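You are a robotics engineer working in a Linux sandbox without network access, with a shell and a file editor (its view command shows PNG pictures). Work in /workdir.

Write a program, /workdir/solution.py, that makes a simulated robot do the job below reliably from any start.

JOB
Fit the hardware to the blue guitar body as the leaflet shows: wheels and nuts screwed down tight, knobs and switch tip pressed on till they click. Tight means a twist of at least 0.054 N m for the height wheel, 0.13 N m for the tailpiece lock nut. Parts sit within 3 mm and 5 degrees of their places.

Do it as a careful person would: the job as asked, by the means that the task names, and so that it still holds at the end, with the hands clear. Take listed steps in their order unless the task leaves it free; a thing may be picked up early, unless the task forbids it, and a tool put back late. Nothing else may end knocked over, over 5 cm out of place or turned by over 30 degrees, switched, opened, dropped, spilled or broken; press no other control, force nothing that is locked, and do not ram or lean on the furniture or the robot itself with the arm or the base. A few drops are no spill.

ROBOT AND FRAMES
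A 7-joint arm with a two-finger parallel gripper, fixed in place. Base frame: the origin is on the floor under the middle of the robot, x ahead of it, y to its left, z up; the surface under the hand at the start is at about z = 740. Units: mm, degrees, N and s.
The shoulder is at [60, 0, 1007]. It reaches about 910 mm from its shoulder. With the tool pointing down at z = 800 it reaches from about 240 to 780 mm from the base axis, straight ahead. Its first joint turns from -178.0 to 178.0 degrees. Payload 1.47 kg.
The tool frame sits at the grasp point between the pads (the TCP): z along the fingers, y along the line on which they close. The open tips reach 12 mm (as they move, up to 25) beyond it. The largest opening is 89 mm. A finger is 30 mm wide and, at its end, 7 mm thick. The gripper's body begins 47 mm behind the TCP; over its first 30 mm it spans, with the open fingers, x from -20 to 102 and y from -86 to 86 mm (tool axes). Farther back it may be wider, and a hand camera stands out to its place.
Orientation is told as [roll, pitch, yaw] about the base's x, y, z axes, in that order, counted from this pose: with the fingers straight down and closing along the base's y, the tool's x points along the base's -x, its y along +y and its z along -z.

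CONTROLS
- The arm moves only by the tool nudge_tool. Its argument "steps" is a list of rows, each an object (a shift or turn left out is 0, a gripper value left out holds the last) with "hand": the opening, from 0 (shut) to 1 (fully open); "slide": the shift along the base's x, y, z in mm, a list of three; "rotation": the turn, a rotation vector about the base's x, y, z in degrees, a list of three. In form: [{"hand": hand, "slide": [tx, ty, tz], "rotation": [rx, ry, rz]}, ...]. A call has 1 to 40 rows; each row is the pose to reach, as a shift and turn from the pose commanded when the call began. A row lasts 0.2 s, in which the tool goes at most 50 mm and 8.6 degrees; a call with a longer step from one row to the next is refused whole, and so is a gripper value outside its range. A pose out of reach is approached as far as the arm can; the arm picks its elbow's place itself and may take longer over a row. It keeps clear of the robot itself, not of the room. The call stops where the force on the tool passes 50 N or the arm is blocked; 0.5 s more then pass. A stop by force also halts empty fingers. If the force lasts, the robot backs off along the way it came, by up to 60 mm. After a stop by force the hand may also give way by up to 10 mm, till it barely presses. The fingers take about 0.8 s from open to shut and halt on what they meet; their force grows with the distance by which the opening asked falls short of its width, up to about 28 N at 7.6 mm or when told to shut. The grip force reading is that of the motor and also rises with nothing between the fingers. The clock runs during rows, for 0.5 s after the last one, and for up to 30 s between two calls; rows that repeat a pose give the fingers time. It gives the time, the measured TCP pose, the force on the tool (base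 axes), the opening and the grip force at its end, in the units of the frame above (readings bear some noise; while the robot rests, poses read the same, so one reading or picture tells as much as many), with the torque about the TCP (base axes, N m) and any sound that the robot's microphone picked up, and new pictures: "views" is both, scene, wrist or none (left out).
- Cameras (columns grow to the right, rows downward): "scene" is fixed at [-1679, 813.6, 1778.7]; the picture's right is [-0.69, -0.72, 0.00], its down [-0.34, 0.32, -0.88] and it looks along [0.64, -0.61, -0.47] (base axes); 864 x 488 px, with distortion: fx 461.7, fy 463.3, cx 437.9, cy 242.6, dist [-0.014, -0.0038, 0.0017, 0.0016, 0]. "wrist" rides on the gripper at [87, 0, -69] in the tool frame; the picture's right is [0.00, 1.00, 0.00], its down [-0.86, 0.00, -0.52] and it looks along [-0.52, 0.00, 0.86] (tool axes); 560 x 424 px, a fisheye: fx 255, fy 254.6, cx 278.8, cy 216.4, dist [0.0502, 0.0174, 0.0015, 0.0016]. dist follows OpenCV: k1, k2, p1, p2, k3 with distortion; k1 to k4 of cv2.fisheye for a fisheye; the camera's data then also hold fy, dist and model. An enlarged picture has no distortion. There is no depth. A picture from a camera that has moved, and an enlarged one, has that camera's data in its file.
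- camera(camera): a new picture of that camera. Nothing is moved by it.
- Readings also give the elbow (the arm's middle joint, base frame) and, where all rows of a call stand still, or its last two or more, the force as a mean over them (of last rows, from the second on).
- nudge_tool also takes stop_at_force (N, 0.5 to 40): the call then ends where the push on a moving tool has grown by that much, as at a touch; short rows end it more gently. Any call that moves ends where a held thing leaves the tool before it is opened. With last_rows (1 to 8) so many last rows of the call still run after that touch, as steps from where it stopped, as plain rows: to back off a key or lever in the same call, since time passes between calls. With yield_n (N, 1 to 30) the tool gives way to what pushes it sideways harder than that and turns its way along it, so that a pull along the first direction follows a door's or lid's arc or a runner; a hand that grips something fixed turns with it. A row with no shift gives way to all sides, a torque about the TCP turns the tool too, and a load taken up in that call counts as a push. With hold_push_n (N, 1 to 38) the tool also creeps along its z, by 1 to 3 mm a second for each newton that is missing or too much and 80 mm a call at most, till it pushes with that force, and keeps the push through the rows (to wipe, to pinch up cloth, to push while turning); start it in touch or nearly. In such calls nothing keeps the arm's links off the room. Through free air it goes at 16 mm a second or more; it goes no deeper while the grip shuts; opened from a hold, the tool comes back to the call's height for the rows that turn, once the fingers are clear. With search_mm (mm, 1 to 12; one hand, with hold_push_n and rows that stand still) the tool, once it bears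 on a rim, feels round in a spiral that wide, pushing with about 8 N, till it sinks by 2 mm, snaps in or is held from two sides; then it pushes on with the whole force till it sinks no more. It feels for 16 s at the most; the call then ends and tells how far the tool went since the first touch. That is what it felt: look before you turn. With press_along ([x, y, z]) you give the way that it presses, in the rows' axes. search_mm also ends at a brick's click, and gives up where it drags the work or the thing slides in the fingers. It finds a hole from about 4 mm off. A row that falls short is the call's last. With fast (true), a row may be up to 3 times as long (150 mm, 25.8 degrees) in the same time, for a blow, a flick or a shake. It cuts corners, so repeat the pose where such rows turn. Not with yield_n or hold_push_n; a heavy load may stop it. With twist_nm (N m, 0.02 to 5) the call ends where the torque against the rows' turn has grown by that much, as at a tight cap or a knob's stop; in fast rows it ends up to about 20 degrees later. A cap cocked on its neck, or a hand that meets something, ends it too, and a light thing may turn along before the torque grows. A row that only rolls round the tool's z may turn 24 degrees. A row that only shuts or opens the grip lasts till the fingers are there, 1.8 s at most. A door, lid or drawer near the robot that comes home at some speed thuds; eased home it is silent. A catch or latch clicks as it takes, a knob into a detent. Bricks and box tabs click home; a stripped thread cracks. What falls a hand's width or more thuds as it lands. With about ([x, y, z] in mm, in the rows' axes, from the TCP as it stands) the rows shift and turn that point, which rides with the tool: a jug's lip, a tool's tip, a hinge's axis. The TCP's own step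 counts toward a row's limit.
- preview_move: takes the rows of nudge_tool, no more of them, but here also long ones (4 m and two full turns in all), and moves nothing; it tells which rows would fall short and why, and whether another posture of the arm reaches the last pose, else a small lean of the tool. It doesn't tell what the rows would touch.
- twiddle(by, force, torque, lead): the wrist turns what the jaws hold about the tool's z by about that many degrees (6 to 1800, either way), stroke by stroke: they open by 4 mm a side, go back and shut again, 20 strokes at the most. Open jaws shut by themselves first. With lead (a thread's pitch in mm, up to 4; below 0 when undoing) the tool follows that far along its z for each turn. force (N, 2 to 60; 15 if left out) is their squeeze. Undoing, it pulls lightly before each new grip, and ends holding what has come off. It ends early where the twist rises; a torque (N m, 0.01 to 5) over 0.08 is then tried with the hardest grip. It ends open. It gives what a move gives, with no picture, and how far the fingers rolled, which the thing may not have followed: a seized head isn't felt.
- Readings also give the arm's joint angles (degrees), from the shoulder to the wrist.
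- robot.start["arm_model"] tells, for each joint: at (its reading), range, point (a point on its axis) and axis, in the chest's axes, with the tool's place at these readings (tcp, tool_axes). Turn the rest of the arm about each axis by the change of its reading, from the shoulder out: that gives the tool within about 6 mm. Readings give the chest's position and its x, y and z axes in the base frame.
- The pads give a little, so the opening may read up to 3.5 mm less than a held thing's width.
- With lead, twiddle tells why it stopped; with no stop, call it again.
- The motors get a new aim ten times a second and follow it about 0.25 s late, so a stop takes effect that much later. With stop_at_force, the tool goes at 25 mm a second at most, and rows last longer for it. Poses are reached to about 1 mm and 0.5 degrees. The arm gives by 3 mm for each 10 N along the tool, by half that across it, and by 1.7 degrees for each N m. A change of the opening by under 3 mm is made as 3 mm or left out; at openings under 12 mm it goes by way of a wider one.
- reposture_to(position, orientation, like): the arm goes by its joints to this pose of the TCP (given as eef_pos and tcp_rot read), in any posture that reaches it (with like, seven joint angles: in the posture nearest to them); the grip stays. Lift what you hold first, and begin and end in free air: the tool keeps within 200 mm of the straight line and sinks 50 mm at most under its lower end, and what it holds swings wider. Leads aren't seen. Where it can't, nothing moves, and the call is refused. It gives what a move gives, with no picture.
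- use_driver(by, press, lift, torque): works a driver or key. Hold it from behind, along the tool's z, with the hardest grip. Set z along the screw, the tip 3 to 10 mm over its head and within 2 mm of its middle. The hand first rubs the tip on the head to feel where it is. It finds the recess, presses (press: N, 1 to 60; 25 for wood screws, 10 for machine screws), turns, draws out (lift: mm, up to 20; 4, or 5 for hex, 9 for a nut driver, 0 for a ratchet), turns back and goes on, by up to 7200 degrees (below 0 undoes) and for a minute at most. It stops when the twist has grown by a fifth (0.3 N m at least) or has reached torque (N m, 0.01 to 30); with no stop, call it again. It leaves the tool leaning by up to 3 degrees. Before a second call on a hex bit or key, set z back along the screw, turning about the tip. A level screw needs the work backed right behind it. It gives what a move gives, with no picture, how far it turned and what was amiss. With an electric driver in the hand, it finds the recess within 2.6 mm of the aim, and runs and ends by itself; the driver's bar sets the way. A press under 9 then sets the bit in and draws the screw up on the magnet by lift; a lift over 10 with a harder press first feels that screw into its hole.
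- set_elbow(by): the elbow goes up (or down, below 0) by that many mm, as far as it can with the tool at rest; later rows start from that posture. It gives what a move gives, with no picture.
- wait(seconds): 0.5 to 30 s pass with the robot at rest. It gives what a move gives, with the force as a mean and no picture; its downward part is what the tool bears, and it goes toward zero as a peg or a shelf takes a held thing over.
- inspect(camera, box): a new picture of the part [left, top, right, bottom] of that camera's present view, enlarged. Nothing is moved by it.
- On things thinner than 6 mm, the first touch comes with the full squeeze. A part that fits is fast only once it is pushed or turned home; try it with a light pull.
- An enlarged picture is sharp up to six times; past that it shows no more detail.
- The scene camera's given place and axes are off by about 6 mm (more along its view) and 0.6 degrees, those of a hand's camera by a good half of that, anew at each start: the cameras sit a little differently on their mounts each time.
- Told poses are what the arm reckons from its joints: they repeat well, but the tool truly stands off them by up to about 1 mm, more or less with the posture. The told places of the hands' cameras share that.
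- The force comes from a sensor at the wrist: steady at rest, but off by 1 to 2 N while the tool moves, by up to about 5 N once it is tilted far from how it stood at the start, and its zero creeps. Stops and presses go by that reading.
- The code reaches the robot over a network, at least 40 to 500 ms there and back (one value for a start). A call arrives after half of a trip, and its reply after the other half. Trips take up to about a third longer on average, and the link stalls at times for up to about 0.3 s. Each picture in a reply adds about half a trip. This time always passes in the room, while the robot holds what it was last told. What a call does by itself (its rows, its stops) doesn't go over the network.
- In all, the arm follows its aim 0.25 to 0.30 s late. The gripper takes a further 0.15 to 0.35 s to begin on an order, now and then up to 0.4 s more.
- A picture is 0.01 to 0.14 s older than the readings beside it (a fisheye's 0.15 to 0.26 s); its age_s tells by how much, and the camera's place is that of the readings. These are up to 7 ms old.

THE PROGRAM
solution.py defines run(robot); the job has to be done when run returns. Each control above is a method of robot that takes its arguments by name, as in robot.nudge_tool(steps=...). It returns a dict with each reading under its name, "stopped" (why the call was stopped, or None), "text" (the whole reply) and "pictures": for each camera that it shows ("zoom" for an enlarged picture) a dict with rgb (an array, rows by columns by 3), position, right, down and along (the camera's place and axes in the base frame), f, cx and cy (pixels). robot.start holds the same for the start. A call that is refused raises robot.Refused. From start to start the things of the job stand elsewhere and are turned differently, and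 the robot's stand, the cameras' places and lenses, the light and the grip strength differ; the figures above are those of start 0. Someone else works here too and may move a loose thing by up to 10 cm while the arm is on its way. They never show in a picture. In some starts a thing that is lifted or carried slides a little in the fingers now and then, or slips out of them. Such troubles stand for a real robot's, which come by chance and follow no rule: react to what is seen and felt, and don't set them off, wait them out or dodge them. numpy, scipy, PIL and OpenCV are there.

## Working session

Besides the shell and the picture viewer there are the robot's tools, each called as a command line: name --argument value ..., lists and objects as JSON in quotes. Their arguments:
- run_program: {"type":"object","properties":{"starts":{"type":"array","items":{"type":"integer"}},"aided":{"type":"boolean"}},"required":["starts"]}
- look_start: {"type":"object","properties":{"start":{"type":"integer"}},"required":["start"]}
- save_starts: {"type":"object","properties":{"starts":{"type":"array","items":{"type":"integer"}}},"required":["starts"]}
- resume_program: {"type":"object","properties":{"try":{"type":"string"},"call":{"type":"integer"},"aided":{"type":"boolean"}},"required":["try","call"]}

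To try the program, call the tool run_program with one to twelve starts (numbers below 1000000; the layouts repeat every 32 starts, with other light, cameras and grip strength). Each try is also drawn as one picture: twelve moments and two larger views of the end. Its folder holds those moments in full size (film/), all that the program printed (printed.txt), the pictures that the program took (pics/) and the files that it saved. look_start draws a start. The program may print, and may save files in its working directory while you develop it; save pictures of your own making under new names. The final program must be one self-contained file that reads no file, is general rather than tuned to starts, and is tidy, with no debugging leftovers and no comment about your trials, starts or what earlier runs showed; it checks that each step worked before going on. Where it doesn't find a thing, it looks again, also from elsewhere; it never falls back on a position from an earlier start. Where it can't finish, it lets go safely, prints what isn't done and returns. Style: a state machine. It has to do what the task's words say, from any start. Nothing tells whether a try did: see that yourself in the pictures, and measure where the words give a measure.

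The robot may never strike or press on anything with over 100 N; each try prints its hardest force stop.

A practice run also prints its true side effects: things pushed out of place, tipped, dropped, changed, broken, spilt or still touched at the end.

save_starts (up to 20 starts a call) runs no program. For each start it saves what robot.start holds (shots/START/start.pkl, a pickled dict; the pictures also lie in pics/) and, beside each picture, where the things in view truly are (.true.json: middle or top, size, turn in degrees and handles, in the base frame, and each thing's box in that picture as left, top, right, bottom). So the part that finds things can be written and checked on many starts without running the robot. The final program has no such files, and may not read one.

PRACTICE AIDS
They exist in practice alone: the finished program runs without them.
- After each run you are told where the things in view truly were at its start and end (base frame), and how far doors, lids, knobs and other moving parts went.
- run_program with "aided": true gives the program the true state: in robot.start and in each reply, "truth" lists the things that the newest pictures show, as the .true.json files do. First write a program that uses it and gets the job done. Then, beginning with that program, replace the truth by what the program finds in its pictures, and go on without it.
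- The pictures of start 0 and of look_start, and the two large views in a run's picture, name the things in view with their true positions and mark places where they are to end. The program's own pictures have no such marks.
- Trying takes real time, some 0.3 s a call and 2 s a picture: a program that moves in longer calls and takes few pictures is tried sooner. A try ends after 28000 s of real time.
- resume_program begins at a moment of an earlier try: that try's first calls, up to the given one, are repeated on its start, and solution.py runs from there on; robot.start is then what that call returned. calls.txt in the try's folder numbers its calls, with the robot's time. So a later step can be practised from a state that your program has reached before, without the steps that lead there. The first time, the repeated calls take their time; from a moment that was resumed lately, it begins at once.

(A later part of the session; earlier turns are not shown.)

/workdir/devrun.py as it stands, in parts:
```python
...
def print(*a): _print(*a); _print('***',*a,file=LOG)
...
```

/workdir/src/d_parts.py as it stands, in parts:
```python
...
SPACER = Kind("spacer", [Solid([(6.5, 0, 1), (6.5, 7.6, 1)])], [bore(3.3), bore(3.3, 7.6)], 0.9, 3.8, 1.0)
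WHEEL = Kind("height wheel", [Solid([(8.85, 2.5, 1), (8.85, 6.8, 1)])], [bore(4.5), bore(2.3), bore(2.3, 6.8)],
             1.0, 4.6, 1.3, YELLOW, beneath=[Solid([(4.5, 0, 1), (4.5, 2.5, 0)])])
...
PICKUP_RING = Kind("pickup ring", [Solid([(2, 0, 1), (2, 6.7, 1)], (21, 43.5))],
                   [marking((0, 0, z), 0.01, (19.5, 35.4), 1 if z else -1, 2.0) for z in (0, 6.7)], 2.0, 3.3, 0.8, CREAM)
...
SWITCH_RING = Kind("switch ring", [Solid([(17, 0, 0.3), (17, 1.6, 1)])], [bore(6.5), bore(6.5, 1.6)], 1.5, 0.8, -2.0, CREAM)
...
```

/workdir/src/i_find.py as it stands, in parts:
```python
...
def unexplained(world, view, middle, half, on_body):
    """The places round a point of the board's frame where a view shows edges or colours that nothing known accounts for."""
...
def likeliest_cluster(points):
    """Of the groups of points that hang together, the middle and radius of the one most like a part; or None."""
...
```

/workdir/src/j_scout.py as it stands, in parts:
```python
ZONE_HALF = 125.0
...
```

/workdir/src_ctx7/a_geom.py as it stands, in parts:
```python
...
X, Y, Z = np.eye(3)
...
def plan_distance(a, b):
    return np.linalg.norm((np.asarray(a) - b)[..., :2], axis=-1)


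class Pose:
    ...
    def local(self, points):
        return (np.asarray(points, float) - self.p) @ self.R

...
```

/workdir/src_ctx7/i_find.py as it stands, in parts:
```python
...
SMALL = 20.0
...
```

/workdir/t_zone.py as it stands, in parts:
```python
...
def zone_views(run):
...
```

```bash
cd /workdir && head -260 src/m_fit.py
```

```text
# ---------------------------------------------------------------- the job, as a state machine

ATTEMPTS = 16
HOVER_HEIGHT = 32.0
POKES = [(0, 0), (1.1, 0), (-1.1, 0), (0.5, 1), (-0.5, -1), (-0.5, 1), (0.5, -1), (2.2, 0), (-2.2, 0)]


class State(enum.Enum):
    FIND_BODY = enum.auto()
    TRUE_CAMERA = enum.auto()
    SURVEY = enum.auto()
    NEXT_STEP = enum.auto()
    LOCATE = enum.auto()
    SEARCH = enum.auto()
    PLAN = enum.auto()
    SHOVE = enum.auto()
    PICK = enum.auto()
    RESTAGE = enum.auto()
    HOVER = enum.auto()
    INSERT = enum.auto()
    SCREW = enum.auto()
    PRESS = enum.auto()
    CHECK = enum.auto()
    INSPECT = enum.auto()
    RECOVER = enum.auto()
    GIVE_UP = enum.auto()
    DONE = enum.auto()


class Fitter:
    """Each state has a method of its name, which does that state's work and gives the next state."""

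    def __init__(self, robot):
        self.robot, self.arm = robot, Arm(robot)
        self.eyes = Eyes(robot, self.arm)
        self.scout = Scout(robot, self.arm, self.eyes)
        self.placed, self.attempts = {}, collections.Counter()
        self.step = self.part = self.grasp = self.place = self.failed = self.last_seen = self.doubted = None
        self.shunned, self.direct, self.holding, self.clicks = [], False, False, 0
        self.unchecked = [step for step in STEPS if step.kind in (BRIDGE, PICKUP_RING, SWITCH_RING)]

    def run(self, state=State.FIND_BODY):
        while state is not State.DONE:
            log(self, state)  # DEV
            try:
                state = getattr(self, state.name.lower())()
            except (Trouble, self.robot.Refused) as trouble:
                print(f"Trouble in {state.name}: {trouble}")
                self.attempts[self.step] += 1
                self.failed = self.failed if state is State.RECOVER else state
                spent = self.attempts[self.step] > ATTEMPTS
                state = State.DONE if state is State.GIVE_UP else State.GIVE_UP if spent else State.RECOVER
        for step in STEPS:
            if step not in self.placed:
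                print(f"Not done: the {step.kind.name} at {step.at} on the body")

    # ------------------------------------------------------------ helpers

    @property
    def world(self):
        return self.scout.world

    def planner(self):
        return Planner(self.arm, self.eyes, self.world, self.part, self.step, self.shunned)

    def loose(self, kind):
        return [part for part in self.world.parts if part.kind is kind and not part.fitted]

    def jaws_full(self):
        """Whether the jaws are as wide as the part; a thin one may sit between the finger ends, just beyond the pads."""
        return self.grasp.width - (7 if self.part.kind is SWITCH_RING else 4) < self.arm.opening < self.grasp.width + 2.5

    def foot_height(self):
        """The height of the held part's foot over the body."""
        return self.world.body.local((self.arm.tool @ self.grasp.held).p)[2]

    def tool_for(self, height, aside=(0, 0), twist=0.0):
        """The tool's pose with the held part at a height over its place, shifted along the jaws' width and their line."""
        place = self.world.body @ Pose((*self.place.p[:2], height), turn(Z, twist) @ self.place.R)
        tool = place @ self.grasp.held.inverse()
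        line = unit(tool.R[:, 1] * [1, 1, 0])
        return tool.shifted(aside[0] * np.cross(Z, line) + aside[1] * line)

    def carry(self, tool):
        travel(self.arm, self.world.relief([self.part]), tool, load=self.grasp.held @ self.part.kind.hull)
        if not self.jaws_full():
            raise Trouble(f"the {self.part.kind.name} has left the jaws")

    def let_go(self, spare):
        """Opens the jaws by some millimetres and draws the hand back."""
        arm = self.arm
        self.part.pose, self.part.fresh, self.holding = arm.tool @ self.grasp.held, False, False
        arm.grip(min(self.grasp.width + spare, FULL_OPENING))
        self.draw_back()

    def draw_back(self):
        if self.arm.feel(-way_in(self.arm.tool.R) * STANDOFF, 12, 2.5):
            raise Trouble(f"the hand did not come away freely ({self.arm.stopped})")

    def descend(self, tool, force):
        """Goes straight to a pose, slowly at the end. Tells how far short of it a touch has left the tool."""
        arm, way = self.arm, way_in(tool.R)
        if (tool.p - arm.aim.p) @ way < 4 or not arm.feel(tool.p - 3 * way - arm.aim.p, force, 1.5):
            arm.feel(tool.p - arm.aim.p, force, 0.5)
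        return (tool.p - arm.tool.p) @ way

    def beneath(self):
        """The humbucker that the present part is to go round, if it is a pickup ring."""
        return next((part for step, part in self.placed.items() if self.step.kind is PICKUP_RING and step.at == self.step.at), None)

    # ------------------------------------------------------------ getting to know the bench

    def find_body(self):
        self.scout.find_body()
        return State.TRUE_CAMERA

    def true_camera(self):
        self.scout.true_camera()
        return State.SURVEY

    def survey(self):
        world = self.world
        world.parts = [Part(kind, world.board @ Pose((*at, STAND_HEIGHT))) for at, kind, _ in STANDS if kind]
        for zones in (NEAR_ZONES, FAR_ZONES):
            if self.scout.search(zones, False, {step.kind for step in STEPS}):
                break
        return State.NEXT_STEP

    def next_step(self):
        todo = [step for step in STEPS if step not in self.placed]
        if not todo:
            return State.INSPECT
        self.step, self.part, self.shunned = todo[0], None, []
        return State.LOCATE

    def locate(self):
        choices = self.loose(self.step.kind)
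        if self.part not in choices:
            self.part = max(choices, key=lambda part: part.pose.axis[2], default=None)
        if self.part is not None and not self.part.fresh:
            self.last_seen = self.part.centre
            self.part = self.scout.locate(self.part)
        return State.PLAN if self.part else State.SEARCH

    def search(self):
        """Looks for a missing part where it was last seen, then everywhere."""
        kind = self.step.kind
        nearby = [[tuple(self.world.board.local(self.last_seen)[:2])]] if self.last_seen is not None else []
        for zones in (*nearby, NEAR_ZONES + FAR_ZONES):
            if self.scout.search(zones, True, [kind]):
                break
        if not self.loose(kind):
            self.attempts[self.step] += ATTEMPTS // 3
            raise Trouble(f"no {kind.name} is to be seen")
        return State.LOCATE

    # ------------------------------------------------------------ taking a part

    def plan(self):
        self.attempts[self.step] += 1
        if self.attempts[self.step] > ATTEMPTS:
            return State.GIVE_UP
        rest = self.rest_of_step()
        if rest:
            return rest
        planner = self.planner()
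        self.grasp = planner.direct_grasp(self.part)
        self.direct = self.grasp is not None
        self.grasp = self.grasp or planner.staging_grasp()
        return State.PICK if self.grasp else State.SHOVE

    def shove(self):
        """Pushes a part away from what keeps the fingers from it."""
        shove = self.planner().shove()
        if shove is None:
            raise Trouble(f"there is no room to take the {self.part.kind.name}")
        tool, push = shove
        travel(self.arm, self.world.relief(), tool.shifted(-way_in(tool.R) * STANDOFF), FULL_OPENING)
        if self.descend(tool, 3) < 2:
            self.arm.feel(push, 5, 1.5)
            self.arm.feel(-unit(push) * 2, 5)
            self.part.pose = self.part.pose.shifted(0.6 * (self.arm.tool.p - tool.p) * [1, 1, 0])
        self.draw_back()
        self.part.fresh = False
        return State.LOCATE

    def pick(self):
        arm, part, grasp, kind = self.arm, self.part, self.grasp, self.part.kind
        travel(arm, self.world.relief(), grasp.tool.shifted(-way_in(grasp.tool.R) * STANDOFF), grasp.opening)
        if self.has_moved(self.eyes.shoot(ball(part.centre, kind.radius + 10))):
            part.fresh = False
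            return State.LOCATE
        self.shunned.append(grasp.tool.R)
        to_ground = 2.5 * (hand_clearance(self.world.ground(), grasp.tool, grasp.opening, 0) < 1.2 and kind in (SWITCH_TIP, SWITCH_RING))
        if self.descend(grasp.tool.shifted(-Z * to_ground), 2.5) > 1.8 + to_ground:
            raise Trouble(f"the fingers met something on their way to the {kind.name}")
        note("ground", hand_clearance(self.world.ground(), arm.tool, arm.opening, 0), arm.stopped is not None) if to_ground else None  # DEV
        before = arm.tool  # DEV
        arm.grip(0)
        held = arm.tool.inverse() @ grasp.tool @ grasp.held
        self.grasp = grasp._replace(held=held.shifted(Y * (grasp.held @ (Z * kind.waist) - held @ (Z * kind.waist))))
        note("gripped", arm.opening, "of", grasp.width, "F", arm.force, "lean", angle(grasp.tool.axis, -Z), "moved", arm.tool.p - before.p)  # DEV
        if not self.jaws_full():
            raise Trouble(f"the jaws shut to {arm.opening:.1f} mm, not to the width of the {kind.name}")
        self.holding, self.clicks = True, arm.clicks
        self.draw_back()
        return State.HOVER if self.direct else State.RESTAGE

    def has_moved(self, view):
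        """Whether a view shows that the part is no longer where the grasp was planned for it."""
        part = self.part
        hidden = behind(self.world.relief([part], pins=False))
        seen, share = follow(part.kind.edges, part.pose, view, 6, (2, 2, 0.05, 0.05, 0.05, 2), hidden)
        length = match(part.kind, part.pose, [view], hidden)[1]
        note("before grasp", seen.p - part.pose.p, share, length)  # DEV
        confirmed = self.doubted is not None and np.linalg.norm(self.doubted - part.centre) < 1.5
        self.doubted = part.centre
        return not confirmed and length > 2 * part.kind.radius and (share < 0.35 or np.linalg.norm(seen.p - part.pose.p) > 1.5)

    def restage(self):
        """Sets the held part down on a free place of the board, to take it again in a better way."""
        kind = self.part.kind
        tool = self.direct and self.planner().staging_pose(self.grasp) or self.grasp.refuge
        self.carry(tool.shifted(-way_in(tool.R) * STANDOFF))
        short = self.descend(tool.shifted(way_in(tool.R) * 0.7), 2.5)
        note("set down short", short, "lean", angle(tool.axis, -Z), "T", angle((tool @ self.grasp.held).axis, Z), self.world.board.local(tool.p))  # DEV
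        self.let_go(9)
        pose = self.part.pose
        if pose.axis[2] > 0.6:
            pose = pose.turned(swing(pose.axis, Z), self.part.centre)
        self.part.pose = pose.shifted(Z * (self.world.board.p[2] - (pose @ kind.hull)[:, 2].min()))
        return State.LOCATE

    # ------------------------------------------------------------ fitting it

    def hover(self):
        """Holds the part over its place, and sees just where the two are. A slanting hand needs two views for that."""
        kind = self.part.kind
        for afresh in (False, True):
            if afresh:
                self.scout.follow_body()
            self.place = self.planner().hold_at(self.grasp)
            if self.place is None:
                return State.RESTAGE
            spot = self.world.body @ (*self.step.at, 0)
            top = self.world.relief([self.part]).at(spot, 5) - spot[2]
            height, views = max(HOVER_HEIGHT, top + 8 + kind.half[0] * kind.round), []
            place = ball(spot + Z * top / 2, kind.radius + 12)
            if abs(self.grasp.held.axis[2]) < 0.95:
                self.carry(self.tool_for(height + 75))
                views.append(self.eyes.shoot(place))
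            self.carry(self.tool_for(height))
            views.append(self.eyes.shoot(np.vstack([ball(self.arm.tool @ self.grasp.held @ kind.middle, kind.radius + 6), place])))
            if not self.sight_part(views[-1]) and self.attempts[self.step] < 4 and kind is not SWITCH_RING:
                return State.RESTAGE
            if self.sight_place(views) or afresh:
                return State.INSERT

    def sight_part(self, view):
        """Corrects the pose of the part in the jaws. Tells whether that is well known now.
```

```bash
cd /workdir && tail -n +261 src/m_fit.py; cat src/z_run.py; cat devrun.py p_full.py devs.py t_zone.py
```

```text
        To an upright hand's camera, a part that sits higher looks like one that sits farther away: each gets its share.
        """
        kind, held = self.part.kind, self.grasp.held
        expected, line = view.tool @ held, unit(view.tool.R[:, 1] * [1, 1, 0])
        axes, slanting = np.column_stack([np.cross(line, Z), line, Z]), abs(held.axis[2]) < 0.95
        slack = (*((0.05, 1.5, 1.5) if slanting else (1.5, 1.5, 0.05)), 0.3, 0.3, 0.01 if kind.round else 1)
        seen, share = follow(kind.edges, expected, view, 5, slack, behind(), axes)
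        off = axes.T @ (seen.p - expected.p)
        dev_in_hand(self, view, expected, seen, share, axes)  # DEV
        if share < 0.35:
            return False
        shift = axes @ (off if slanting else (0.35 * off[0], off[1], 0.5 * off[0]))
        self.grasp = self.grasp._replace(held=view.tool.inverse() @ Pose(expected.p + shift, expected.R if kind.round else seen.R))
        return np.linalg.norm(off) < 2.8

    def sight_place(self, views):
        """Corrects the body's pose by what shows round the place. Tells whether that was about as expected."""
        world, under, kind = self.world, self.beneath(), self.part.kind
        frame = world.body @ Pose((*self.step.at, 0))
        if under:
            edges = under.kind.edges.placed(frame.inverse() @ under.pose)
            hidden = behind(world.relief([self.part, under], pins=False))
        else:
            edges = EXACT_EDGES.placed(frame.inverse() @ world.body)
            edges = Edges(edges.rows[plan_distance(edges.point, np.zeros(3)) < kind.radius + 12])
            hidden = behind(world.relief([self.part], pins=False), Part(kind, views[-1].tool @ self.grasp.held))
        seen, share = follow(edges, frame, views[0], 4, (1, 1, 0.01, 0.01, 0.01, 0.2), hidden)
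        if len(views) > 1:
            seen = fit_pose(edges, seen, views, (1.2, 0.8, 0.5, 0.5), (1, 1, 1, 0.01, 0.01, 0.01), hidden)
        note("place", views[0].tool.R.T @ (seen.p - frame.p), share, agreement(edges, seen, views, hidden)[1])  # DEV
        good = share > 0.4 and plan_distance(seen.p, frame.p) < 2.5
        if good:
            world.move_body(seen.shifted(Z * (frame.p - seen.p)) @ frame.inverse() @ world.body)
        if under:
            lying = world.body.inverse() @ under.pose
            self.place = Pose(lying.p, turn(Z, wrap(2 * bearing(lying.R[:, 0])) / 2) @ self.place.R)
        return good

    def poke(self, aside, height):
        """Lowers the part from a height, twisting it if it is round and meets a rim. Tells how low its foot came."""
        arm, step = self.arm, self.step
        twist = TWIST if step.kind.round else 0
        if arm.aim.p[2] < self.tool_for(height).p[2]:
            arm.move(Pose([*arm.aim.p[:2], self.tool_for(height).p[2]], arm.aim.R), stride=3)
        start = self.tool_for(height, aside, -twist / 2)
        arm.move(Pose([*start.p[:2], arm.aim.p[2]], start.R))
        note("poke", aside, "off", (hand_axes(yaw_and_lean(arm.tool.R)[0]).T @ ((arm.tool @ self.grasp.held).p - self.world.body @ self.place.p))[:2], end="")  # DEV
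        self.descend(self.tool_for(step.caught - 0.8, aside, -twist / 2), 3)
        note("touch", self.foot_height(), arm.force, end="")  # DEV
        for way in (1, -1):
            before = self.foot_height()
            if before < step.caught:
                break
            arm.feel(-Z * min(3, before - step.caught + 2), 8, 0.4, way * twist, (arm.tool @ self.grasp.held).p)
            note("push", self.foot_height(), arm.force, end="")  # DEV
            if self.foot_height() > before - 0.5:
                break
        note("")  # DEV
        return self.foot_height()

    def insert(self):
        """Gets the part onto its pin or into its rim, and lowers it as far as the hand has room."""
        arm, step = self.arm, self.step
        heights = []
        for aside in POKES:
            heights.append(self.poke(aside, max(heights, default=step.clear) + 2))
            if heights[-1] < step.caught or not self.jaws_full():
                break
        else:
            if min(heights) > np.median(heights) - 1 or self.poke(POKES[np.argmin(heights)], max(heights) + 2) > min(heights) + 0.6:
                raise Trouble(f"the {step.kind.name} does not go onto its place")
        if not self.jaws_full():
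            raise Trouble(f"the {step.kind.name} has left the jaws")
        relief, spare = self.world.relief([self.part]), 4.5
        drops = np.arange(0, self.foot_height() - step.home + 1, 0.5)
        clear = [hand_clearance(relief, arm.aim.shifted(-Z * drop), self.grasp.width + spare) > 0.3 for drop in drops]
        room = drops[np.logical_and.accumulate(clear)].max(initial=0)
        if room > 0.5:
            self.descend(arm.aim.shifted(-Z * room), 5)
        note("lowered", self.foot_height(), "room", room, arm.force)  # DEV
        if step.snug and self.foot_height() < step.snug - 2:
            raise Trouble(f"the {step.kind.name} has gone down beside its pin")
        self.part.fitted, axes = True, (arm.tool @ self.grasp.held).R
        if step.lead:
            self.holding = False
        else:
            self.let_go(spare)
        self.part.pose = Pose(self.world.body @ (*self.place.p[:2], step.snug or step.home), axes)
        return State.SCREW if step.lead else State.PRESS if step.clicks else State.CHECK

    def screw(self):
        """Turns the part down its thread, and pulls it till it holds against more than its torque."""
        arm, step, body, part, kind = self.arm, self.step, self.world.body, self.part, self.part.kind
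        width, axes = 2 * kind.half[0], hand_axes(arm.azimuth(part.centre))
        height = max(body.local(part.pose.p)[2], step.home)

        def at(foot):
            return Pose(body @ (*step.at, foot + kind.tips + tip_reach(width)) - axes @ self.eyes.grip_offset, axes)

        arm.grip(width + 8)
        if np.linalg.norm(arm.tool.p - at(height).p) > 5:
            travel(arm, self.world.relief(), at(height + STANDOFF))
            if self.descend(at(height), 3) > 2:
                raise Trouble(f"the fingers met something on their way to the {kind.name}")
        arm.move(at(height))
        for _ in range(7):
            turns = np.clip((height - step.home) / step.lead + 0.5, 1, 3)
            lead = np.clip((height - step.home) / turns, 0.02, step.lead)
            rolled = arm.twiddle(by=float(360 * turns), lead=float(lead), force=15, torque=step.torque + 0.03)
            note("twiddle", turns, height, arm.stopped, rolled, arm.joints[6])  # DEV
            if arm.opening < width:
                raise Trouble(f"the {kind.name} is not between the jaws")
            height = max(height - lead * rolled / 360, step.home)
            part.pose, at_end = body @ Pose((*step.at, height)), arm.stopped or height < step.home + 0.1
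            arm.move(at(height))
            dev_yaw(self) if at_end else None  # DEV
            part.fast = bool(at_end) and arm.pull_tight() > step.torque + 0.015
            dev_yaw(self) if at_end else None  # DEV
            if part.fast:
                self.draw_back()
                return State.CHECK
        raise Trouble(f"the {kind.name} does not come tight")

    def press(self):
        """Presses the part home from above with the finger tips, harder each time till it clicks."""
        arm, step, part, relief = self.arm, self.step, self.part, self.world.relief([self.part])
        foot = self.world.body.local(part.pose.p)[2]
        opening = 0 if step.kind is SWITCH_TIP else 6
        top = self.world.body @ (*step.at, foot + step.kind.height + tip_reach(opening))
        tools = [Pose(top - R @ self.eyes.grip_offset, R) for R in map(hand_axes, range(0, 360, 30))]
        tool = min(tools, key=lambda tool: abs(arm.roll_of(tool)) + 1000 * (hand_clearance(relief, tool, opening) < 5))
        travel(arm, self.world.relief(), tool.shifted(Z * 15), opening)
        is_there = self.descend(tool.shifted(Z * (step.home - foot - 4)), 2.5) > 2
        note("press touch", self.world.body.local(arm.tool.p)[2] - tip_reach(opening) - step.kind.height)  # DEV
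        for force in (20, 29, 38) if is_there else ():
            arm.feel(-Z * (force / 3 + 8), force, 0.5)
            note("press", force, self.world.body.local(arm.tool.p)[2] - tip_reach(opening) - step.kind.height, arm.force, arm.clicks - self.clicks)  # DEV
            arm.move(tool.shifted(Z), stride=3)
            part.fast = arm.clicks > self.clicks
            if part.fast:
                part.pose = Pose(self.world.body @ (*step.at, step.home), part.pose.R)
                break
        self.draw_back()
        return State.CHECK

    def rest_of_step(self):
        """The state that carries the step on if the part, as it has been seen, is on its place; or else None."""
        step, part, body = self.step, self.part, self.world.body
        off = body.local(part.pose.p) - (*step.at, step.home)
        askew = 0 if part.kind.round else abs(wrap(2 * bearing(body.R.T @ part.pose.R[:, 0])) / 2)
        caught = off[2] < (step.caught - step.home + 0.5 if step.snug else 2.2)
        note("seat", off, angle(part.pose.axis, Z), askew) if np.linalg.norm(off) < 30 else None  # DEV
        part.fitted = np.hypot(*off[:2]) < 2.4 and max(angle(part.pose.axis, Z), askew) < 4 and caught
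        if not part.fitted:
            return None
        if step.snug and not (part.fast and off[2] < 2.2):
            return State.SCREW if step.lead else State.PRESS
        self.placed[step] = part
        return State.NEXT_STEP

    def check(self):
        """Looks whether the part sits at its place; if it does not seem to, the body may have moved.

        A part that has clicked or come tight counts as fitted unless it is seen to stand too high.
        """
        world, part, kind = self.world, self.part, self.part.kind
        self.attempts[self.step] += 1
        if self.attempts[self.step] > ATTEMPTS:
            return State.GIVE_UP
        self.placed.pop(self.step, None)
        self.arm.grip(FULL_OPENING)
        for afresh in (False, True):
            if afresh:
                self.scout.follow_body()
            views = self.scout.views_round(part.centre, kind.radius + 13, [part])
            hidden, expected = behind(world.relief([part], pins=False)), part.pose
            fits = [fit_pose(kind.edges, expected.shifted(Z * up), views, (2, 2, 1.2, 1.2, 0.7, 0.5, 0.5), (2, 2, 2, 3, 3, 3), hidden)
                    for up in (0, 3, 6)]
            share, part.pose = max(((match(kind, fit, views, hidden)[0], fit) for fit in fits), key=lambda fit: fit[0])
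            note("check", share, len(views), end="")  # DEV
            OVER.append((len(SHOTS) - 1, kind.name, part.pose.p, part.pose.R))  # DEV
            rest = share > 0.42 and self.rest_of_step()
            if rest:
                return rest
            part.pose, part.fitted = expected, True
        if part.fast:
            self.placed[self.step] = part
            return State.NEXT_STEP
        print(f"The {kind.name} does not sit at its place")
        part.fitted = part.fresh = False
        return State.LOCATE

    def inspect(self):
        """At the end, checks once more each part that nothing holds down."""
        if not self.unchecked:
            return State.DONE
        self.step = self.unchecked.pop(0)
        self.part, self.shunned = self.placed[self.step], []
        return State.CHECK

    # ------------------------------------------------------------ when something has gone wrong

    def free_hand(self):
        """Takes the hand away from whatever it is near. What does not come along freely is let go where it is."""
        arm, part = self.arm, self.part
        if self.holding and (self.failed is State.PICK or not self.jaws_full()):
            pose, self.holding = arm.tool @ self.grasp.held, False
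            part.pose = pose.shifted(Z * (self.world.ground().at(pose.p) - (pose @ part.kind.hull)[:, 2].min()))
        if self.failed in (State.PICK, State.SCREW):
            arm.grip(self.grasp.opening if self.failed is State.PICK else 2 * part.kind.half[0] + 8)
        if self.world is None or hand_clearance(self.world.relief(), arm.tool, arm.opening, 8) < 0.7 * STANDOFF:
            try:
                self.draw_back()
            except Trouble:
                if not self.holding:
                    raise
                self.let_go(6)
        arm.untangle()

    def recover(self):
        """Picks the work up again from what the hand holds once it is free."""
        part = self.part
        self.free_hand()
        if self.failed in (State.FIND_BODY, State.TRUE_CAMERA):
            return State.FIND_BODY
        if self.failed is State.SURVEY:
            return State.SURVEY
        if self.holding:
            part.fitted = False
            return State.RESTAGE
        if part is not None:
            part.fresh = False
        return State.CHECK if part is not None and part.fitted else State.LOCATE

    def give_up(self):
        """Sets down what the hand holds, on a free place or else right below it, and takes the hand away."""
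        arm = self.arm
        for _ in range(3):
            with contextlib.suppress(Trouble, self.robot.Refused):
                self.free_hand()
                if self.holding:
                    self.restage()
                break
        if self.holding and self.descend(Pose([*arm.aim.p[:2], self.world.bench], arm.aim.R), 3) > 2:
            self.let_go(9)
        return State.DONE
def run(robot):
    Fitter(robot).run()
import pickle, resource, time, os
np.set_printoptions(precision=2,suppress=True,linewidth=200)
SHOTS=[]; TRUTH={}; TAG=['']
class Spy:
    """dev wrapper: records pictures and truth"""
    def __init__(s,robot): s.r=robot; s.start=robot.start; s.Refused=robot.Refused; s.n=0; s.last=robot.start; s.see(robot.start)
    def see(s,r):
        s.truth=r.get('truth') or getattr(s,'truth',[])
        for l in (r.get('text') or '').splitlines():
            if l.startswith('heard') or (l.startswith('stopped') and 'force on the tool changed' not in l and 'rose to' not in l): note('!!',s.n,l[:200])
        for t in r.get('truth') or []: TRUTH[(t['name'],tuple(t['centre']))]=t
        if 'eef_pos' in r: s.last=r
        for k,p in (r.get('pictures') or {}).items():
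            if k!='scene': SHOTS.append(dict(p,rgb=None,tag=TAG[0],cam=k,call=s.n,eef=s.last['eef_pos'],rpy=s.last['tcp_rot'],width=s.last['gripper_width']))
        return r
    def __getattr__(s,name):
        def call(**kw):
            s.n+=1; r=s.see(getattr(s.r,name)(**kw))
            if 'eef_pos' in r and name not in('inspect','camera'):
                st=kw.get('steps'); a=dict(kw,steps=(len(st),st[0].get('hand'),np.round(st[-1]['slide'],1).tolist(),np.round(st[-1]['rotation'],1).tolist())) if st else kw
                _print(s.n,r['time'],TAG[0],name,*a.values(),'->',r['eef_pos'],r['tcp_rot'],'F',r['contact_force'],'w',r['gripper_width'],'j',r['joint angles'][2::2],(r['stopped'] or '')[:60],file=TRACE)
            return r
        return call
def save(**kw): pickle.dump(dict(shots=SHOTS,truth=list(TRUTH.values()),**kw),open('data.pkl','wb'))
KINDS={'amber speed knob':AMBER_KNOB,'black speed knob':BLACK_KNOB,'black humbucker':BLACK_HUMBUCKER,'gold humbucker':GOLD_HUMBUCKER,'saddle bridge':BRIDGE,'tailpiece':TAILPIECE,'tailpiece lock nut':NUT,'switch tip':SWITCH_TIP,'height wheel':WHEEL,'tailpiece spacer':SPACER,'pickup ring':PICKUP_RING,'switch ring':SWITCH_RING}
OVER=[]; CKPT={}; LOG=open('log.txt','w',buffering=1); TRACE=open('trace.txt','w',buffering=1)
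_print=print
def print(*a): _print(*a); _print('***',*a,file=LOG)
def note(*a,end='\n'):
    f=lambda v: f'{v:.2f}' if isinstance(v,(float,np.floating)) else str(v)
    _print(' ',' '.join(f(v) for v in a),end=end,file=LOG)
def truth_of(F,kind,near):
    c=[t for t in F.robot.truth if KINDS.get(t['name']) is kind]
    return min(c,key=lambda t:np.linalg.norm(t['centre']-near),default=None)
def log(F,state):
    TAG[0]=state.name+' '+(F.step.kind.name if F.step else '')
    if state.name=='NEXT_STEP' or state.name=='SURVEY':
        w=F.world; P=lambda p:(p.p,p.R)
        CKPT[F.robot.n]=dict(state=state.name,body=P(w.body),board=P(w.board),leaflet=P(w.leaflet),clutter=w.clutter,parts=[(p.kind.name,P(p.pose),p.fitted) for p in w.parts],
            placed={STEPS.index(s):w.parts.index(p) for s,p in F.placed.items()},seat=P(F.eyes.seat),mount=P(F.eyes.mount),goff=F.eyes.grip_offset,bias=F.arm.bias,aim=P(F.arm.aim))
        pickle.dump(CKPT,open('ckpt.pkl','wb'))
    if state.name=='NEXT_STEP' and not F.placed:
        for p in F.world.parts[7:]: note('found',p.kind.name,F.world.board.local(p.centre).round(1),'T%.0f'%angle(p.pose.axis,Z))
    if state.name=='PLAN' and F.part.fresh:
        p=F.part; ts=[t for t in TRUTH.values() if KINDS.get(t['name']) is p.kind]; t=truth_of(F,p.kind,p.centre)
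        note('plan',F.world.board.local(p.centre).round(1),'T%.0f'%angle(p.pose.axis,Z),*(['true',(t['centre']-p.centre).round(1),t['tilt']] if t and np.linalg.norm(t['centre']-p.centre)<40 else []))
    if state.name not in('PLAN','NEXT_STEP','INSERT','LOCATE'): _print(f"[{F.robot.n} {F.robot.last['time']:.0f}s] {TAG[0]}"+(f" rss {resource.getrusage(0).ru_maxrss>>10} cpu {time.process_time():.0f}" if state.name in('SURVEY','INSPECT','TRUE_CAMERA') or state.name=='PICK' and len(F.placed) in (0,8) else ''),file=LOG); save(over=OVER,mount=(F.eyes.mount.p,F.eyes.mount.R),seat=(F.eyes.seat.p,F.eyes.seat.R))
def dev_yaw(F):
    if not F.robot.truth: return
    r=F.robot.camera(camera='wrist'); SHOTS.pop(); t=truth_of(F,F.part.kind,F.part.centre)
    note('yaw',t and (t['yaw'],t['foot_top_z'][0]),end='')
def dev_in_hand(F,view,expected,seen,share,axes):
    k=F.part.kind; f=fit_pose(k.edges,seen,[view],(1,1,.5,.5),(3,3,3,.3,5,.01 if k.round else 1),behind(),axes); c=expected@k.middle; t=truth_of(F,k,c)
    note('in hand',axes.T@(seen.p-expected.p),share,'free',axes.T@(f.p-expected.p),(axes.T@turn_vector(f.R@expected.R.T))[1],*(['true',(axes.T@(t['centre']-c)).round(1),t['tilt']] if t else []))
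    OVER.append((len(SHOTS)-1,k.name,seen.p,seen.R))
def run(robot):
    note(os.getcwd()); robot=Spy(robot); F=Fitter(robot)
    try: F.run()
    finally: save(over=OVER,mount=(F.eyes.mount.p,F.eyes.mount.R),seat=(F.eyes.seat.p,F.eyes.seat.R))
# dev: load all sources
from dev import *
import glob as _g, time, re
for _f in sorted(_g.glob('/workdir/src/[a-y]_*.py')): exec(compile(open(_f).read(),_f,'exec'))
exec(open('/workdir/devv.py').read().split('\n',2)[2])
exec([l for l in open('/workdir/devrun.py') if l.startswith('KINDS')][0])
np.set_printoptions(precision=2,suppress=True,linewidth=200)
LAY=json.load(open('/workdir/layouts.json'))
class FakeRobot:
    def __init__(s,n): s.start=pickle.load(open(f'/workdir/shots/{n}/start.pkl','rb'))
def tool_of(s): return Pose(s['eef'],Rotation.from_euler('xyz',s['rpy'],degrees=True).as_matrix()@FINGERS_DOWN)
SEAT=Pose([86.6,0,-68.6],np.array([[0,1,0],[-.8563,0,-.5165],[-.5165,0,.8563]]).T)
def V(s,mount=None): return View(s,SEAT,mount or Pose(),s['width'])
exec(open('/workdir/devck.py').read())
def note(*a,end='\n'): print(*a,end=end)
def offline(run,placed):
    C=pickle.load(open(f'/workdir/runs/{run}/ckpt.pkl','rb')); c=[c for c in C.values() if c['state']=='NEXT_STEP' and len(c['placed'])==placed][-1]
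    F=restore(Fitter(FakeRobot(int(run.split('start')[1])%32)),c); F.step=STEPS[placed]; F.part=F.loose(F.step.kind)[0]
    return F
def replay(run,which=0):
    """Fitter at checkpoint number `which`, and a function call numbers -> views"""
    C=pickle.load(open(f'/workdir/runs/{run}/ckpt.pkl','rb')); F=restore(Fitter(FakeRobot(int(run.split('start')[1])%32)),list(C.values())[which]); d=data(run)
    F.world.board=Pose(*list(C.values())[-1]['board'])
    if not F.world.parts: F.world.parts=[Part(kind,F.world.board@Pose((*at,STAND_HEIGHT))) for at,kind,_ in STANDS if kind]
    return F,lambda lo,hi=None:[View(s,F.eyes.seat,F.eyes.mount,s['width']) for s in d['shots'] if lo<=s['call']<=(hi or lo) and s['cam']=='zoom']
from devs import *
import sys
from t_plan import world_of
def zone_views(run):
    c=[c for c in pickle.load(open(f'/workdir/runs/{run}/ckpt.pkl','rb')).values() if c['state']=='SURVEY'][0]
    n=int(run.split('start')[1])%32; F=restore(Fitter(FakeRobot(n)),c); w=F.world
    w.parts=[Part(kind, w.board @ Pose((*at, STAND_HEIGHT))) for at, kind, _ in STANDS if kind]
    fs=sorted(glob.glob(f'/workdir/runs/{run}/pics/*_zoom.png'),key=lambda f:int(os.path.basename(f).split('_')[0])); out=[]
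    for f in fs[14:30]:
        j=json.load(open(f.replace('.png','.json')))
        for z in NEAR_ZONES[len(out):len(out)+1]:
            for k in (1,.8,.6):
                if np.linalg.norm(w.board@(z[0]*k,z[1]*k,300)-j['position'])<8: out.append((z,View(load(f),F.eyes.seat,F.eyes.mount,88.9))); break
    w.board=fit_pose(BOARD_EDGES,w.board,[v for _,v in out],(3,2,1),(1,1,.01,.001,.001,.1),behind(w.relief()))
    return F,out,world_of(n).parts
def raw(world, view, middle, half, on_body):
    relief = world.relief()
    u, v = (np.arange(m - half, m + half, GRID) for m in middle)
    local = level(np.dstack(np.meshgrid(u, v)).reshape(-1, 2))
    points = world.board @ local
    ground = world.ground().at(points)
    points[:, 2] = ground + 3
    uv = view.project(points)
    limit = np.maximum(ground if on_body else 0, world.board.p[2]) + 1
    free = view.shows(uv) & (relief.at(points, 2) < limit)
    along, back = world.leaflet.local(points)[:, :2].T
    free &= (np.abs(along) > LEAFLET_HALF + 10) | (back < -6)
    free[free] = ~behind(relief)(points[free], view)
    free = cv2.erode(free.reshape(len(v), len(u)).astype(np.uint8), np.ones((5, 5), np.uint8), borderValue=1)
    strength = sample(EdgeMap(view, 2, 0, [(BOARD_EDGES, world.board)]).maps.max(0).astype(np.float32), uv / 2)
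    return points,free*(local[:, 1] > BENCH_FRONT + 1).reshape(free.shape),strength.reshape(free.shape)
if __name__=='__main__':
    out={}
    for s in (64,65,66,67,68,69,70,71,73,74,75,79):
        F,vs,truth=zone_views(f'026_start{s}'); w=F.world
        out[s]=([raw(w,v,z,ZONE_HALF,False) for z,v in vs],[(p.kind.name,p.centre,p.kind.radius) for p in truth if p.kind not in (WHEEL,SPACER,PICKUP_RING,SWITCH_RING)],(w.board.p,w.board.R))
        print(s,len(vs))
    pickle.dump(out,open('/tmp/zones.pkl','wb'))
```

```bash
cd /workdir && export OMP_NUM_THREADS=1 OPENBLAS_NUM_THREADS=1 && cat > t_zone2.py <<'E'
from t_zone import *
runs=sys.argv[1:]
for run in runs:
    try: F,vs,truth=zone_views(run)
    except Exception as e: print(run,'ERR',repr(e)); continue
    w=F.world
    truth=[p for p in truth if p.kind not in (WHEEL,SPACER,PICKUP_RING,SWITCH_RING)]
    marks=np.vstack([unexplained(w,v,z,ZONE_HALF,False) for z,v in vs])
    seq=[]; left=list(truth)
    for _ in range(40):
        c=likeliest_cluster(marks)
        if c is None: break
        spot,size=c
        hit=[p for p in left if plan_distance(p.centre,spot)<(12 if size<SMALL else 32)+3]
        hit.sort(key=lambda p:plan_distance(p.centre,spot))
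        if hit:
            part=hit[0]; left.remove(part); seq.append(part.kind.name[:2]+part.kind.name.split()[-1][:1]+f'{size:.0f}')
            outline = cv2.convexHull((part.pose @ part.kind.hull)[:, :2].astype(np.float32))
            marks = marks[[cv2.pointPolygonTest(outline, (x, y), True) < -0.6 * part.kind.height - 4 for x, y, _ in marks]]
            if not left: seq.append('|')
        else:
            l=w.board.local(spot); seq.append(f'X({l[0]:.0f},{l[1]:.0f};{size:.0f})'); marks=marks[plan_distance(marks,spot)>size+1]
    print(run,len(vs),' '.join(seq),'MISSED',[(p.kind.name,w.board.local(p.centre).round()) for p in left])
E
./py t_zone2.py $(cd runs; ls -d 029_start*) 2>&1 | cut -c1-420
```

```text
029_start128 8 goh43 X(-337,220;59) amk18 brb45 amk18 blk17 blk16 blh24 X(-466,-16;17) X(-471,-92;19) lon13 lon12 swt10 tat7 | MISSED []
029_start129 8 goh43 X(-339,220;59) brb46 blk17 amk17 tat39 amk15 blk16 lon17 swt16 blh36 lon10 | X(247,-205;10) MISSED []
029_start131 8 goh39 X(-338,219;58) amk22 tat51 blk18 blk17 blh32 amk16 brb24 lon11 swt9 lon9 | MISSED []
029_start133 8 goh43 blk18 brb45 blk17 blh42 lon18 tat50 amk17 amk19 lon12 | X(363,-146;12) X(281,-205;12) X(-137,-141;12) X(-265,226;50) X(-354,213;44) MISSED []
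029_start134 8 goh44 X(-338,217;59) amk18 brb46 amk18 tat35 blk16 blk15 lon18 lon14 swt11 blh24 | MISSED []
029_start136 8 goh47 X(-337,216;60) amk20 brb45 blk18 tat43 amk17 blk16 lon19 swt12 lon12 blh23 | X(326,-206;13) MISSED []
029_start137 8 X(-337,219;61) goh40 tat52 blh44 amk20 brb46 blk18 blk18 amk16 X(-495,10;17) lon13 X(359,-165;11) lon10 | X(93,-184;6) X(334,-206;5) X(-487,76;12) X(124,-184;4) MISSED []
029_start139 8 goh45 X(-337,219;61) blh43 lon16 blk18 tat54 blk17 lon14 amk17 amk14 X(-467,-132;17) X(-460,-72;16) swt9 MISSED [('bridge', array([-462., -102.,   -6.]))]
029_start140 8 X(-334,214;61) goh45 tat52 brb47 amk18 blk18 lon14 amk16 blk17 blh34 lon12 swt12 | MISSED []
029_start141 8 goh44 X(-338,220;60) amk19 tat58 amk18 brb47 X(-122,213;34) blk17 lon21 blk16 blh31 lon12 swt11 | X(329,-206;8) MISSED []
029_start142 8 goh49 tat53 blk17 blh41 brb38 blk19 amk18 X(265,226;38) amk16 lon13 lon17 | X(-118,-139;33) X(376,-157;11) X(290,-204;6) X(-440,-205;4) X(296,-189;5) X(-265,226;50) X(-354,209;44) MISSED []
029_start143 8 X(-336,219;60) goh43 tat52 blk17 blk17 amk16 amk17 blh36 lon16 brb29 lon13 swt11 | X(-351,-207;10) MISSED []
```

```bash
cd /workdir && export OMP_NUM_THREADS=1 OPENBLAS_NUM_THREADS=1 && ./py t_zone2.py $(cd runs; ls -d 026_start* 027_start*) 2>&1 | cut -c1-330; cat t_plan.py
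```

```text
026_start64 8 goh43 amk18 brb46 amk18 blk17 tat26 blk17 blh29 lon12 lon13 swt10 | X(-395,210;50) X(-309,215;40) MISSED []
026_start65 8 goh46 X(-337,218;61) blk41 brb45 tat38 blh38 amk18 amk16 blk16 lon17 swt17 lon11 | X(246,-206;9) MISSED []
026_start66 8 goh45 X(-339,219;59) tat46 blk17 blk16 amk16 amk16 lon12 brb28 lon12 blh30 swt12 | MISSED []
026_start67 8 goh39 X(-338,219;58) amk22 tat52 blk18 blk18 blh32 amk17 X(-422,-160;20) X(-472,-193;20) lon17 lon12 X(233,-206;12) swt9 MISSED [('bridge', array([-443., -173.,    7.]))]
026_start68 8 goh45 blk19 amk22 blh41 tat43 blk17 lon14 amk17 brb26 lon12 swt8 | X(-265,224;50) X(-356,213;41) MISSED []
026_start69 8 goh43 blk18 brb45 blk18 lon20 blh42 tat51 amk21 amk17 lon13 | X(363,-147;12) X(286,-206;15) X(128,-184;9) X(92,-184;7) X(-144,-140;4) X(-395,212;50) X(-304,213;43) MISSED []
026_start70 8 goh45 tat55 amk19 brb46 amk19 blk16 lon22 blk16 lon17 blh27 swt11 | X(112,-186;15) X(220,-184;7) X(-397,208;50) X(-309,214;43) MISSED []
026_start71 8 X(-336,218;60) brb45 blk19 goh34 blh41 amk17 tat50 amk21 blk18 lon15 lon13 swt14 | MISSED []
026_start73 8 X(-338,217;59) goh38 tat52 amk19 brb39 blh39 blk18 blk17 amk16 lon12 X(-493,11;17) X(361,-164;11) lon8 | MISSED []
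026_start74 8 goh45 X(-336,216;59) amk20 tat42 lon13 amk19 blk16 brb29 blh34 blk17 lon12 swt11 | MISSED []
026_start75 8 goh44 blk39 blh43 lon15 tat54 blk17 lon14 amk18 brb35 amk15 swt9 | X(117,-186;4) X(116,-206;4) X(-261,228;50) X(-351,209;47) MISSED []
026_start79 8 X(-337,219;61) goh47 tat54 blh45 brb47 blk18 blk18 amk18 amk17 lon17 lon13 swt11 | X(-351,-207;10) MISSED []
027_start100 8 goh45 blk19 brb47 blh46 amk21 tat43 blk17 lon14 amk18 swt14 lon12 | X(113,-184;24) X(-90,-138;14) X(-473,-142;19) X(-144,-140;5) X(-355,-200;6) X(-263,228;50) X(-354,215;44) MISSED []
027_start103 8 X(-337,219;61) goh39 brb45 blk19 blh39 tat49 amk17 amk21 blk18 lon14 lon13 swt14 | MISSED []
027_start104 8 goh48 amk19 brb45 blk18 blh30 tat44 blk17 amk17 swt12 lon11 lon12 | X(-80,226;13) X(269,198;6) X(125,-184;4) X(217,202;4) X(245,200;4) X(192,204;4) X(-265,224;50) X(-357,218;41) MISSED []
027_start105 8 X(-339,221;58) goh37 brb47 amk19 tat51 blk17 blk16 amk16 blh33 X(-492,12;17) lon12 X(360,-165;10) lon8 | X(-488,78;14) MISSED []
027_start107 8 goh43 X(-337,219;61) lon14 blk17 blk17 lon14 amk16 blh28 amk14 tat27 X(-468,-136;15) swt9 X(-463,-63;7) X(-459,-85;5) MISSED [('bridge', array([-462., -103.,   -6.]))]
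027_start109 8 goh45 X(-337,219;59) amk38 amk18 tat57 blh34 blk17 blk17 lon18 lon12 X(-470,86;16) swt11 brb21 | MISSED []
027_start110 8 goh48 tat52 blh43 amk20 brb39 blk17 blk19 amk16 lon13 lon15 | X(377,-159;11) X(295,-206;8) X(-441,-205;4) X(-273,222;50) X(-358,215;39) MISSED []
027_start111 8 X(-338,220;60) goh47 tat54 blh43 brb47 blk18 blk19 amk18 lon20 amk15 lon13 swt11 | X(-349,-207;12) X(309,-182;4) MISSED []
027_start96 8 goh44 brb46 amk18 amk17 tat54 blk17 blk18 blh36 lon14 lon12 swt9 | X(266,-206;7) X(-395,208;50) X(-306,218;42) MISSED []
027_start97 8 goh45 X(-334,215;61) blk40 tat37 brb44 amk18 amk16 blk16 lon16 swt16 blh32 lon10 | X(247,-206;10) MISSED []
027_start98 8 X(-337,220;61) goh35 tat45 blk17 blk16 amk16 amk17 brb27 lon12 lon12 blh30 swt11 | MISSED []
027_start99 8 goh39 brb50 tat52 blh40 amk21 blk19 amk22 blk17 X(-79,214;17) lon13 lon15 swt9 | X(229,-205;7) X(-146,-140;4) X(-271,222;50) X(-360,219;38) MISSED []
from devs import *
import sys
from multiprocessing import Pool
def world_of(n):
    L=LAY[str(n)]; w=World(Pose([*L['board'][:2],797],turn(Z,L['board'][2]))@Pose((-1,0,0)))
    lf=[t for t in L['things'] if 'leaflet' in t[0]]
    w.leaflet=Pose([*lf[0][1][:2],740],turn(Z,lf[0][2]))@Pose([0,-96.5,0]) if lf else w.board@Pose((90,230,-13))
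    g=w.ground()
    for name,c,y,tl in L['things']:
        if name not in KINDS: continue
        k=KINDS[name]; c=np.array(c,float); loc=w.board.local(c); R=turn(Z,y)
        if tl>80: R=R@turn(Y,tl)
        elif tl>3:
            j=int(abs(abs(loc[1])-175)<abs(abs(loc[0])-450)); R=turn(np.cross(Z,w.board.R[:,j]*np.sign(loc[j])),tl)@R
        p=Pose(c-R@k.middle,R)
        if k not in (WHEEL,SPACER,PICKUP_RING,SWITCH_RING) and (tl<3 or tl>80): p=p.shifted(Z*(g.at(c)-(p@k.hull)[:,2].min()))
        elif tl<3: p=Pose([*p.p[:2],761],R)
        w.parts.append(Part(k,p))
    return w
def fall(w,k,p):
    t=angle(p.axis,Z); tip=math.degrees(math.atan2(k.half[0],k.height/2)); goal=0 if t<tip else 90 if t<180-tip else 180
    q=p.turned(turn(np.cross(Z,p.axis)+1e-9*X,goal-t),p@k.middle); return q.shifted(Z*(753-(q@k.hull)[:,2].min()))
def one(n,w=None):
    cv2.setNumThreads(1)
    r=FakeRobot(n); arm=Arm(r); eyes=Eyes(r,arm); w=w or world_of(n); out=[]
    for st in STEPS:
        c=[p for p in w.parts if p.kind is st.kind and not p.fitted]
        if not c: continue
        p=c[0]; line=''; t=time.time(); line0=f'{n} {st.kind.name} T{angle(p.pose.axis,Z):.0f} r{plan_distance(p.centre,arm.shoulder):.0f}'
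        for i in range(4):
            P=Planner(arm,eyes,w,p,st,[]); g=P.direct_grasp(p)
            if g:
                if st.kind is SWITCH_TIP or line: line+=f' DIRECT lean{angle(g.tool.axis,-Z):.0f} off{np.round(g.held@(Z*p.kind.waist)-Z*tip_reach(g.width),1)[::2]}'
                break
            g=P.staging_grasp()
            if not g:
                sh=P.shove(); line+=' FAIL' if not sh else f' SHOVE{w.board.R.T@sh[1]} lean{angle(sh[0].axis,-Z):.0f}'; break
            s=P.staging_pose(g); q=s@g.held
            line+=f' | pick{angle(g.tool.axis,-Z):.0f} cz{g.tool.R[2,1]:.1f} w{g.width:.0f}/{g.opening:.0f} off{np.round(g.held@(Z*p.kind.waist)-Z*tip_reach(g.width),1)[::2]} put{angle(s.axis,-Z):.0f} T{angle(q.axis,Z):.0f} drop{(q@p.kind.hull)[:,2].min()-753:.1f}'
            p.pose=fall(w,p.kind,q)
        else: line+=' LOOP'
        if line: out.append(line0+line+f' {time.time()-t:.0f}s')
        p.pose=w.body@Pose((*st.at,st.home)); p.fitted=True
    return out
if __name__=='__main__':
    with Pool(2) as Q:
        for r in Q.map(one,[int(a) for a in sys.argv[1:]] or range(16)): print('\n'.join(r))
```

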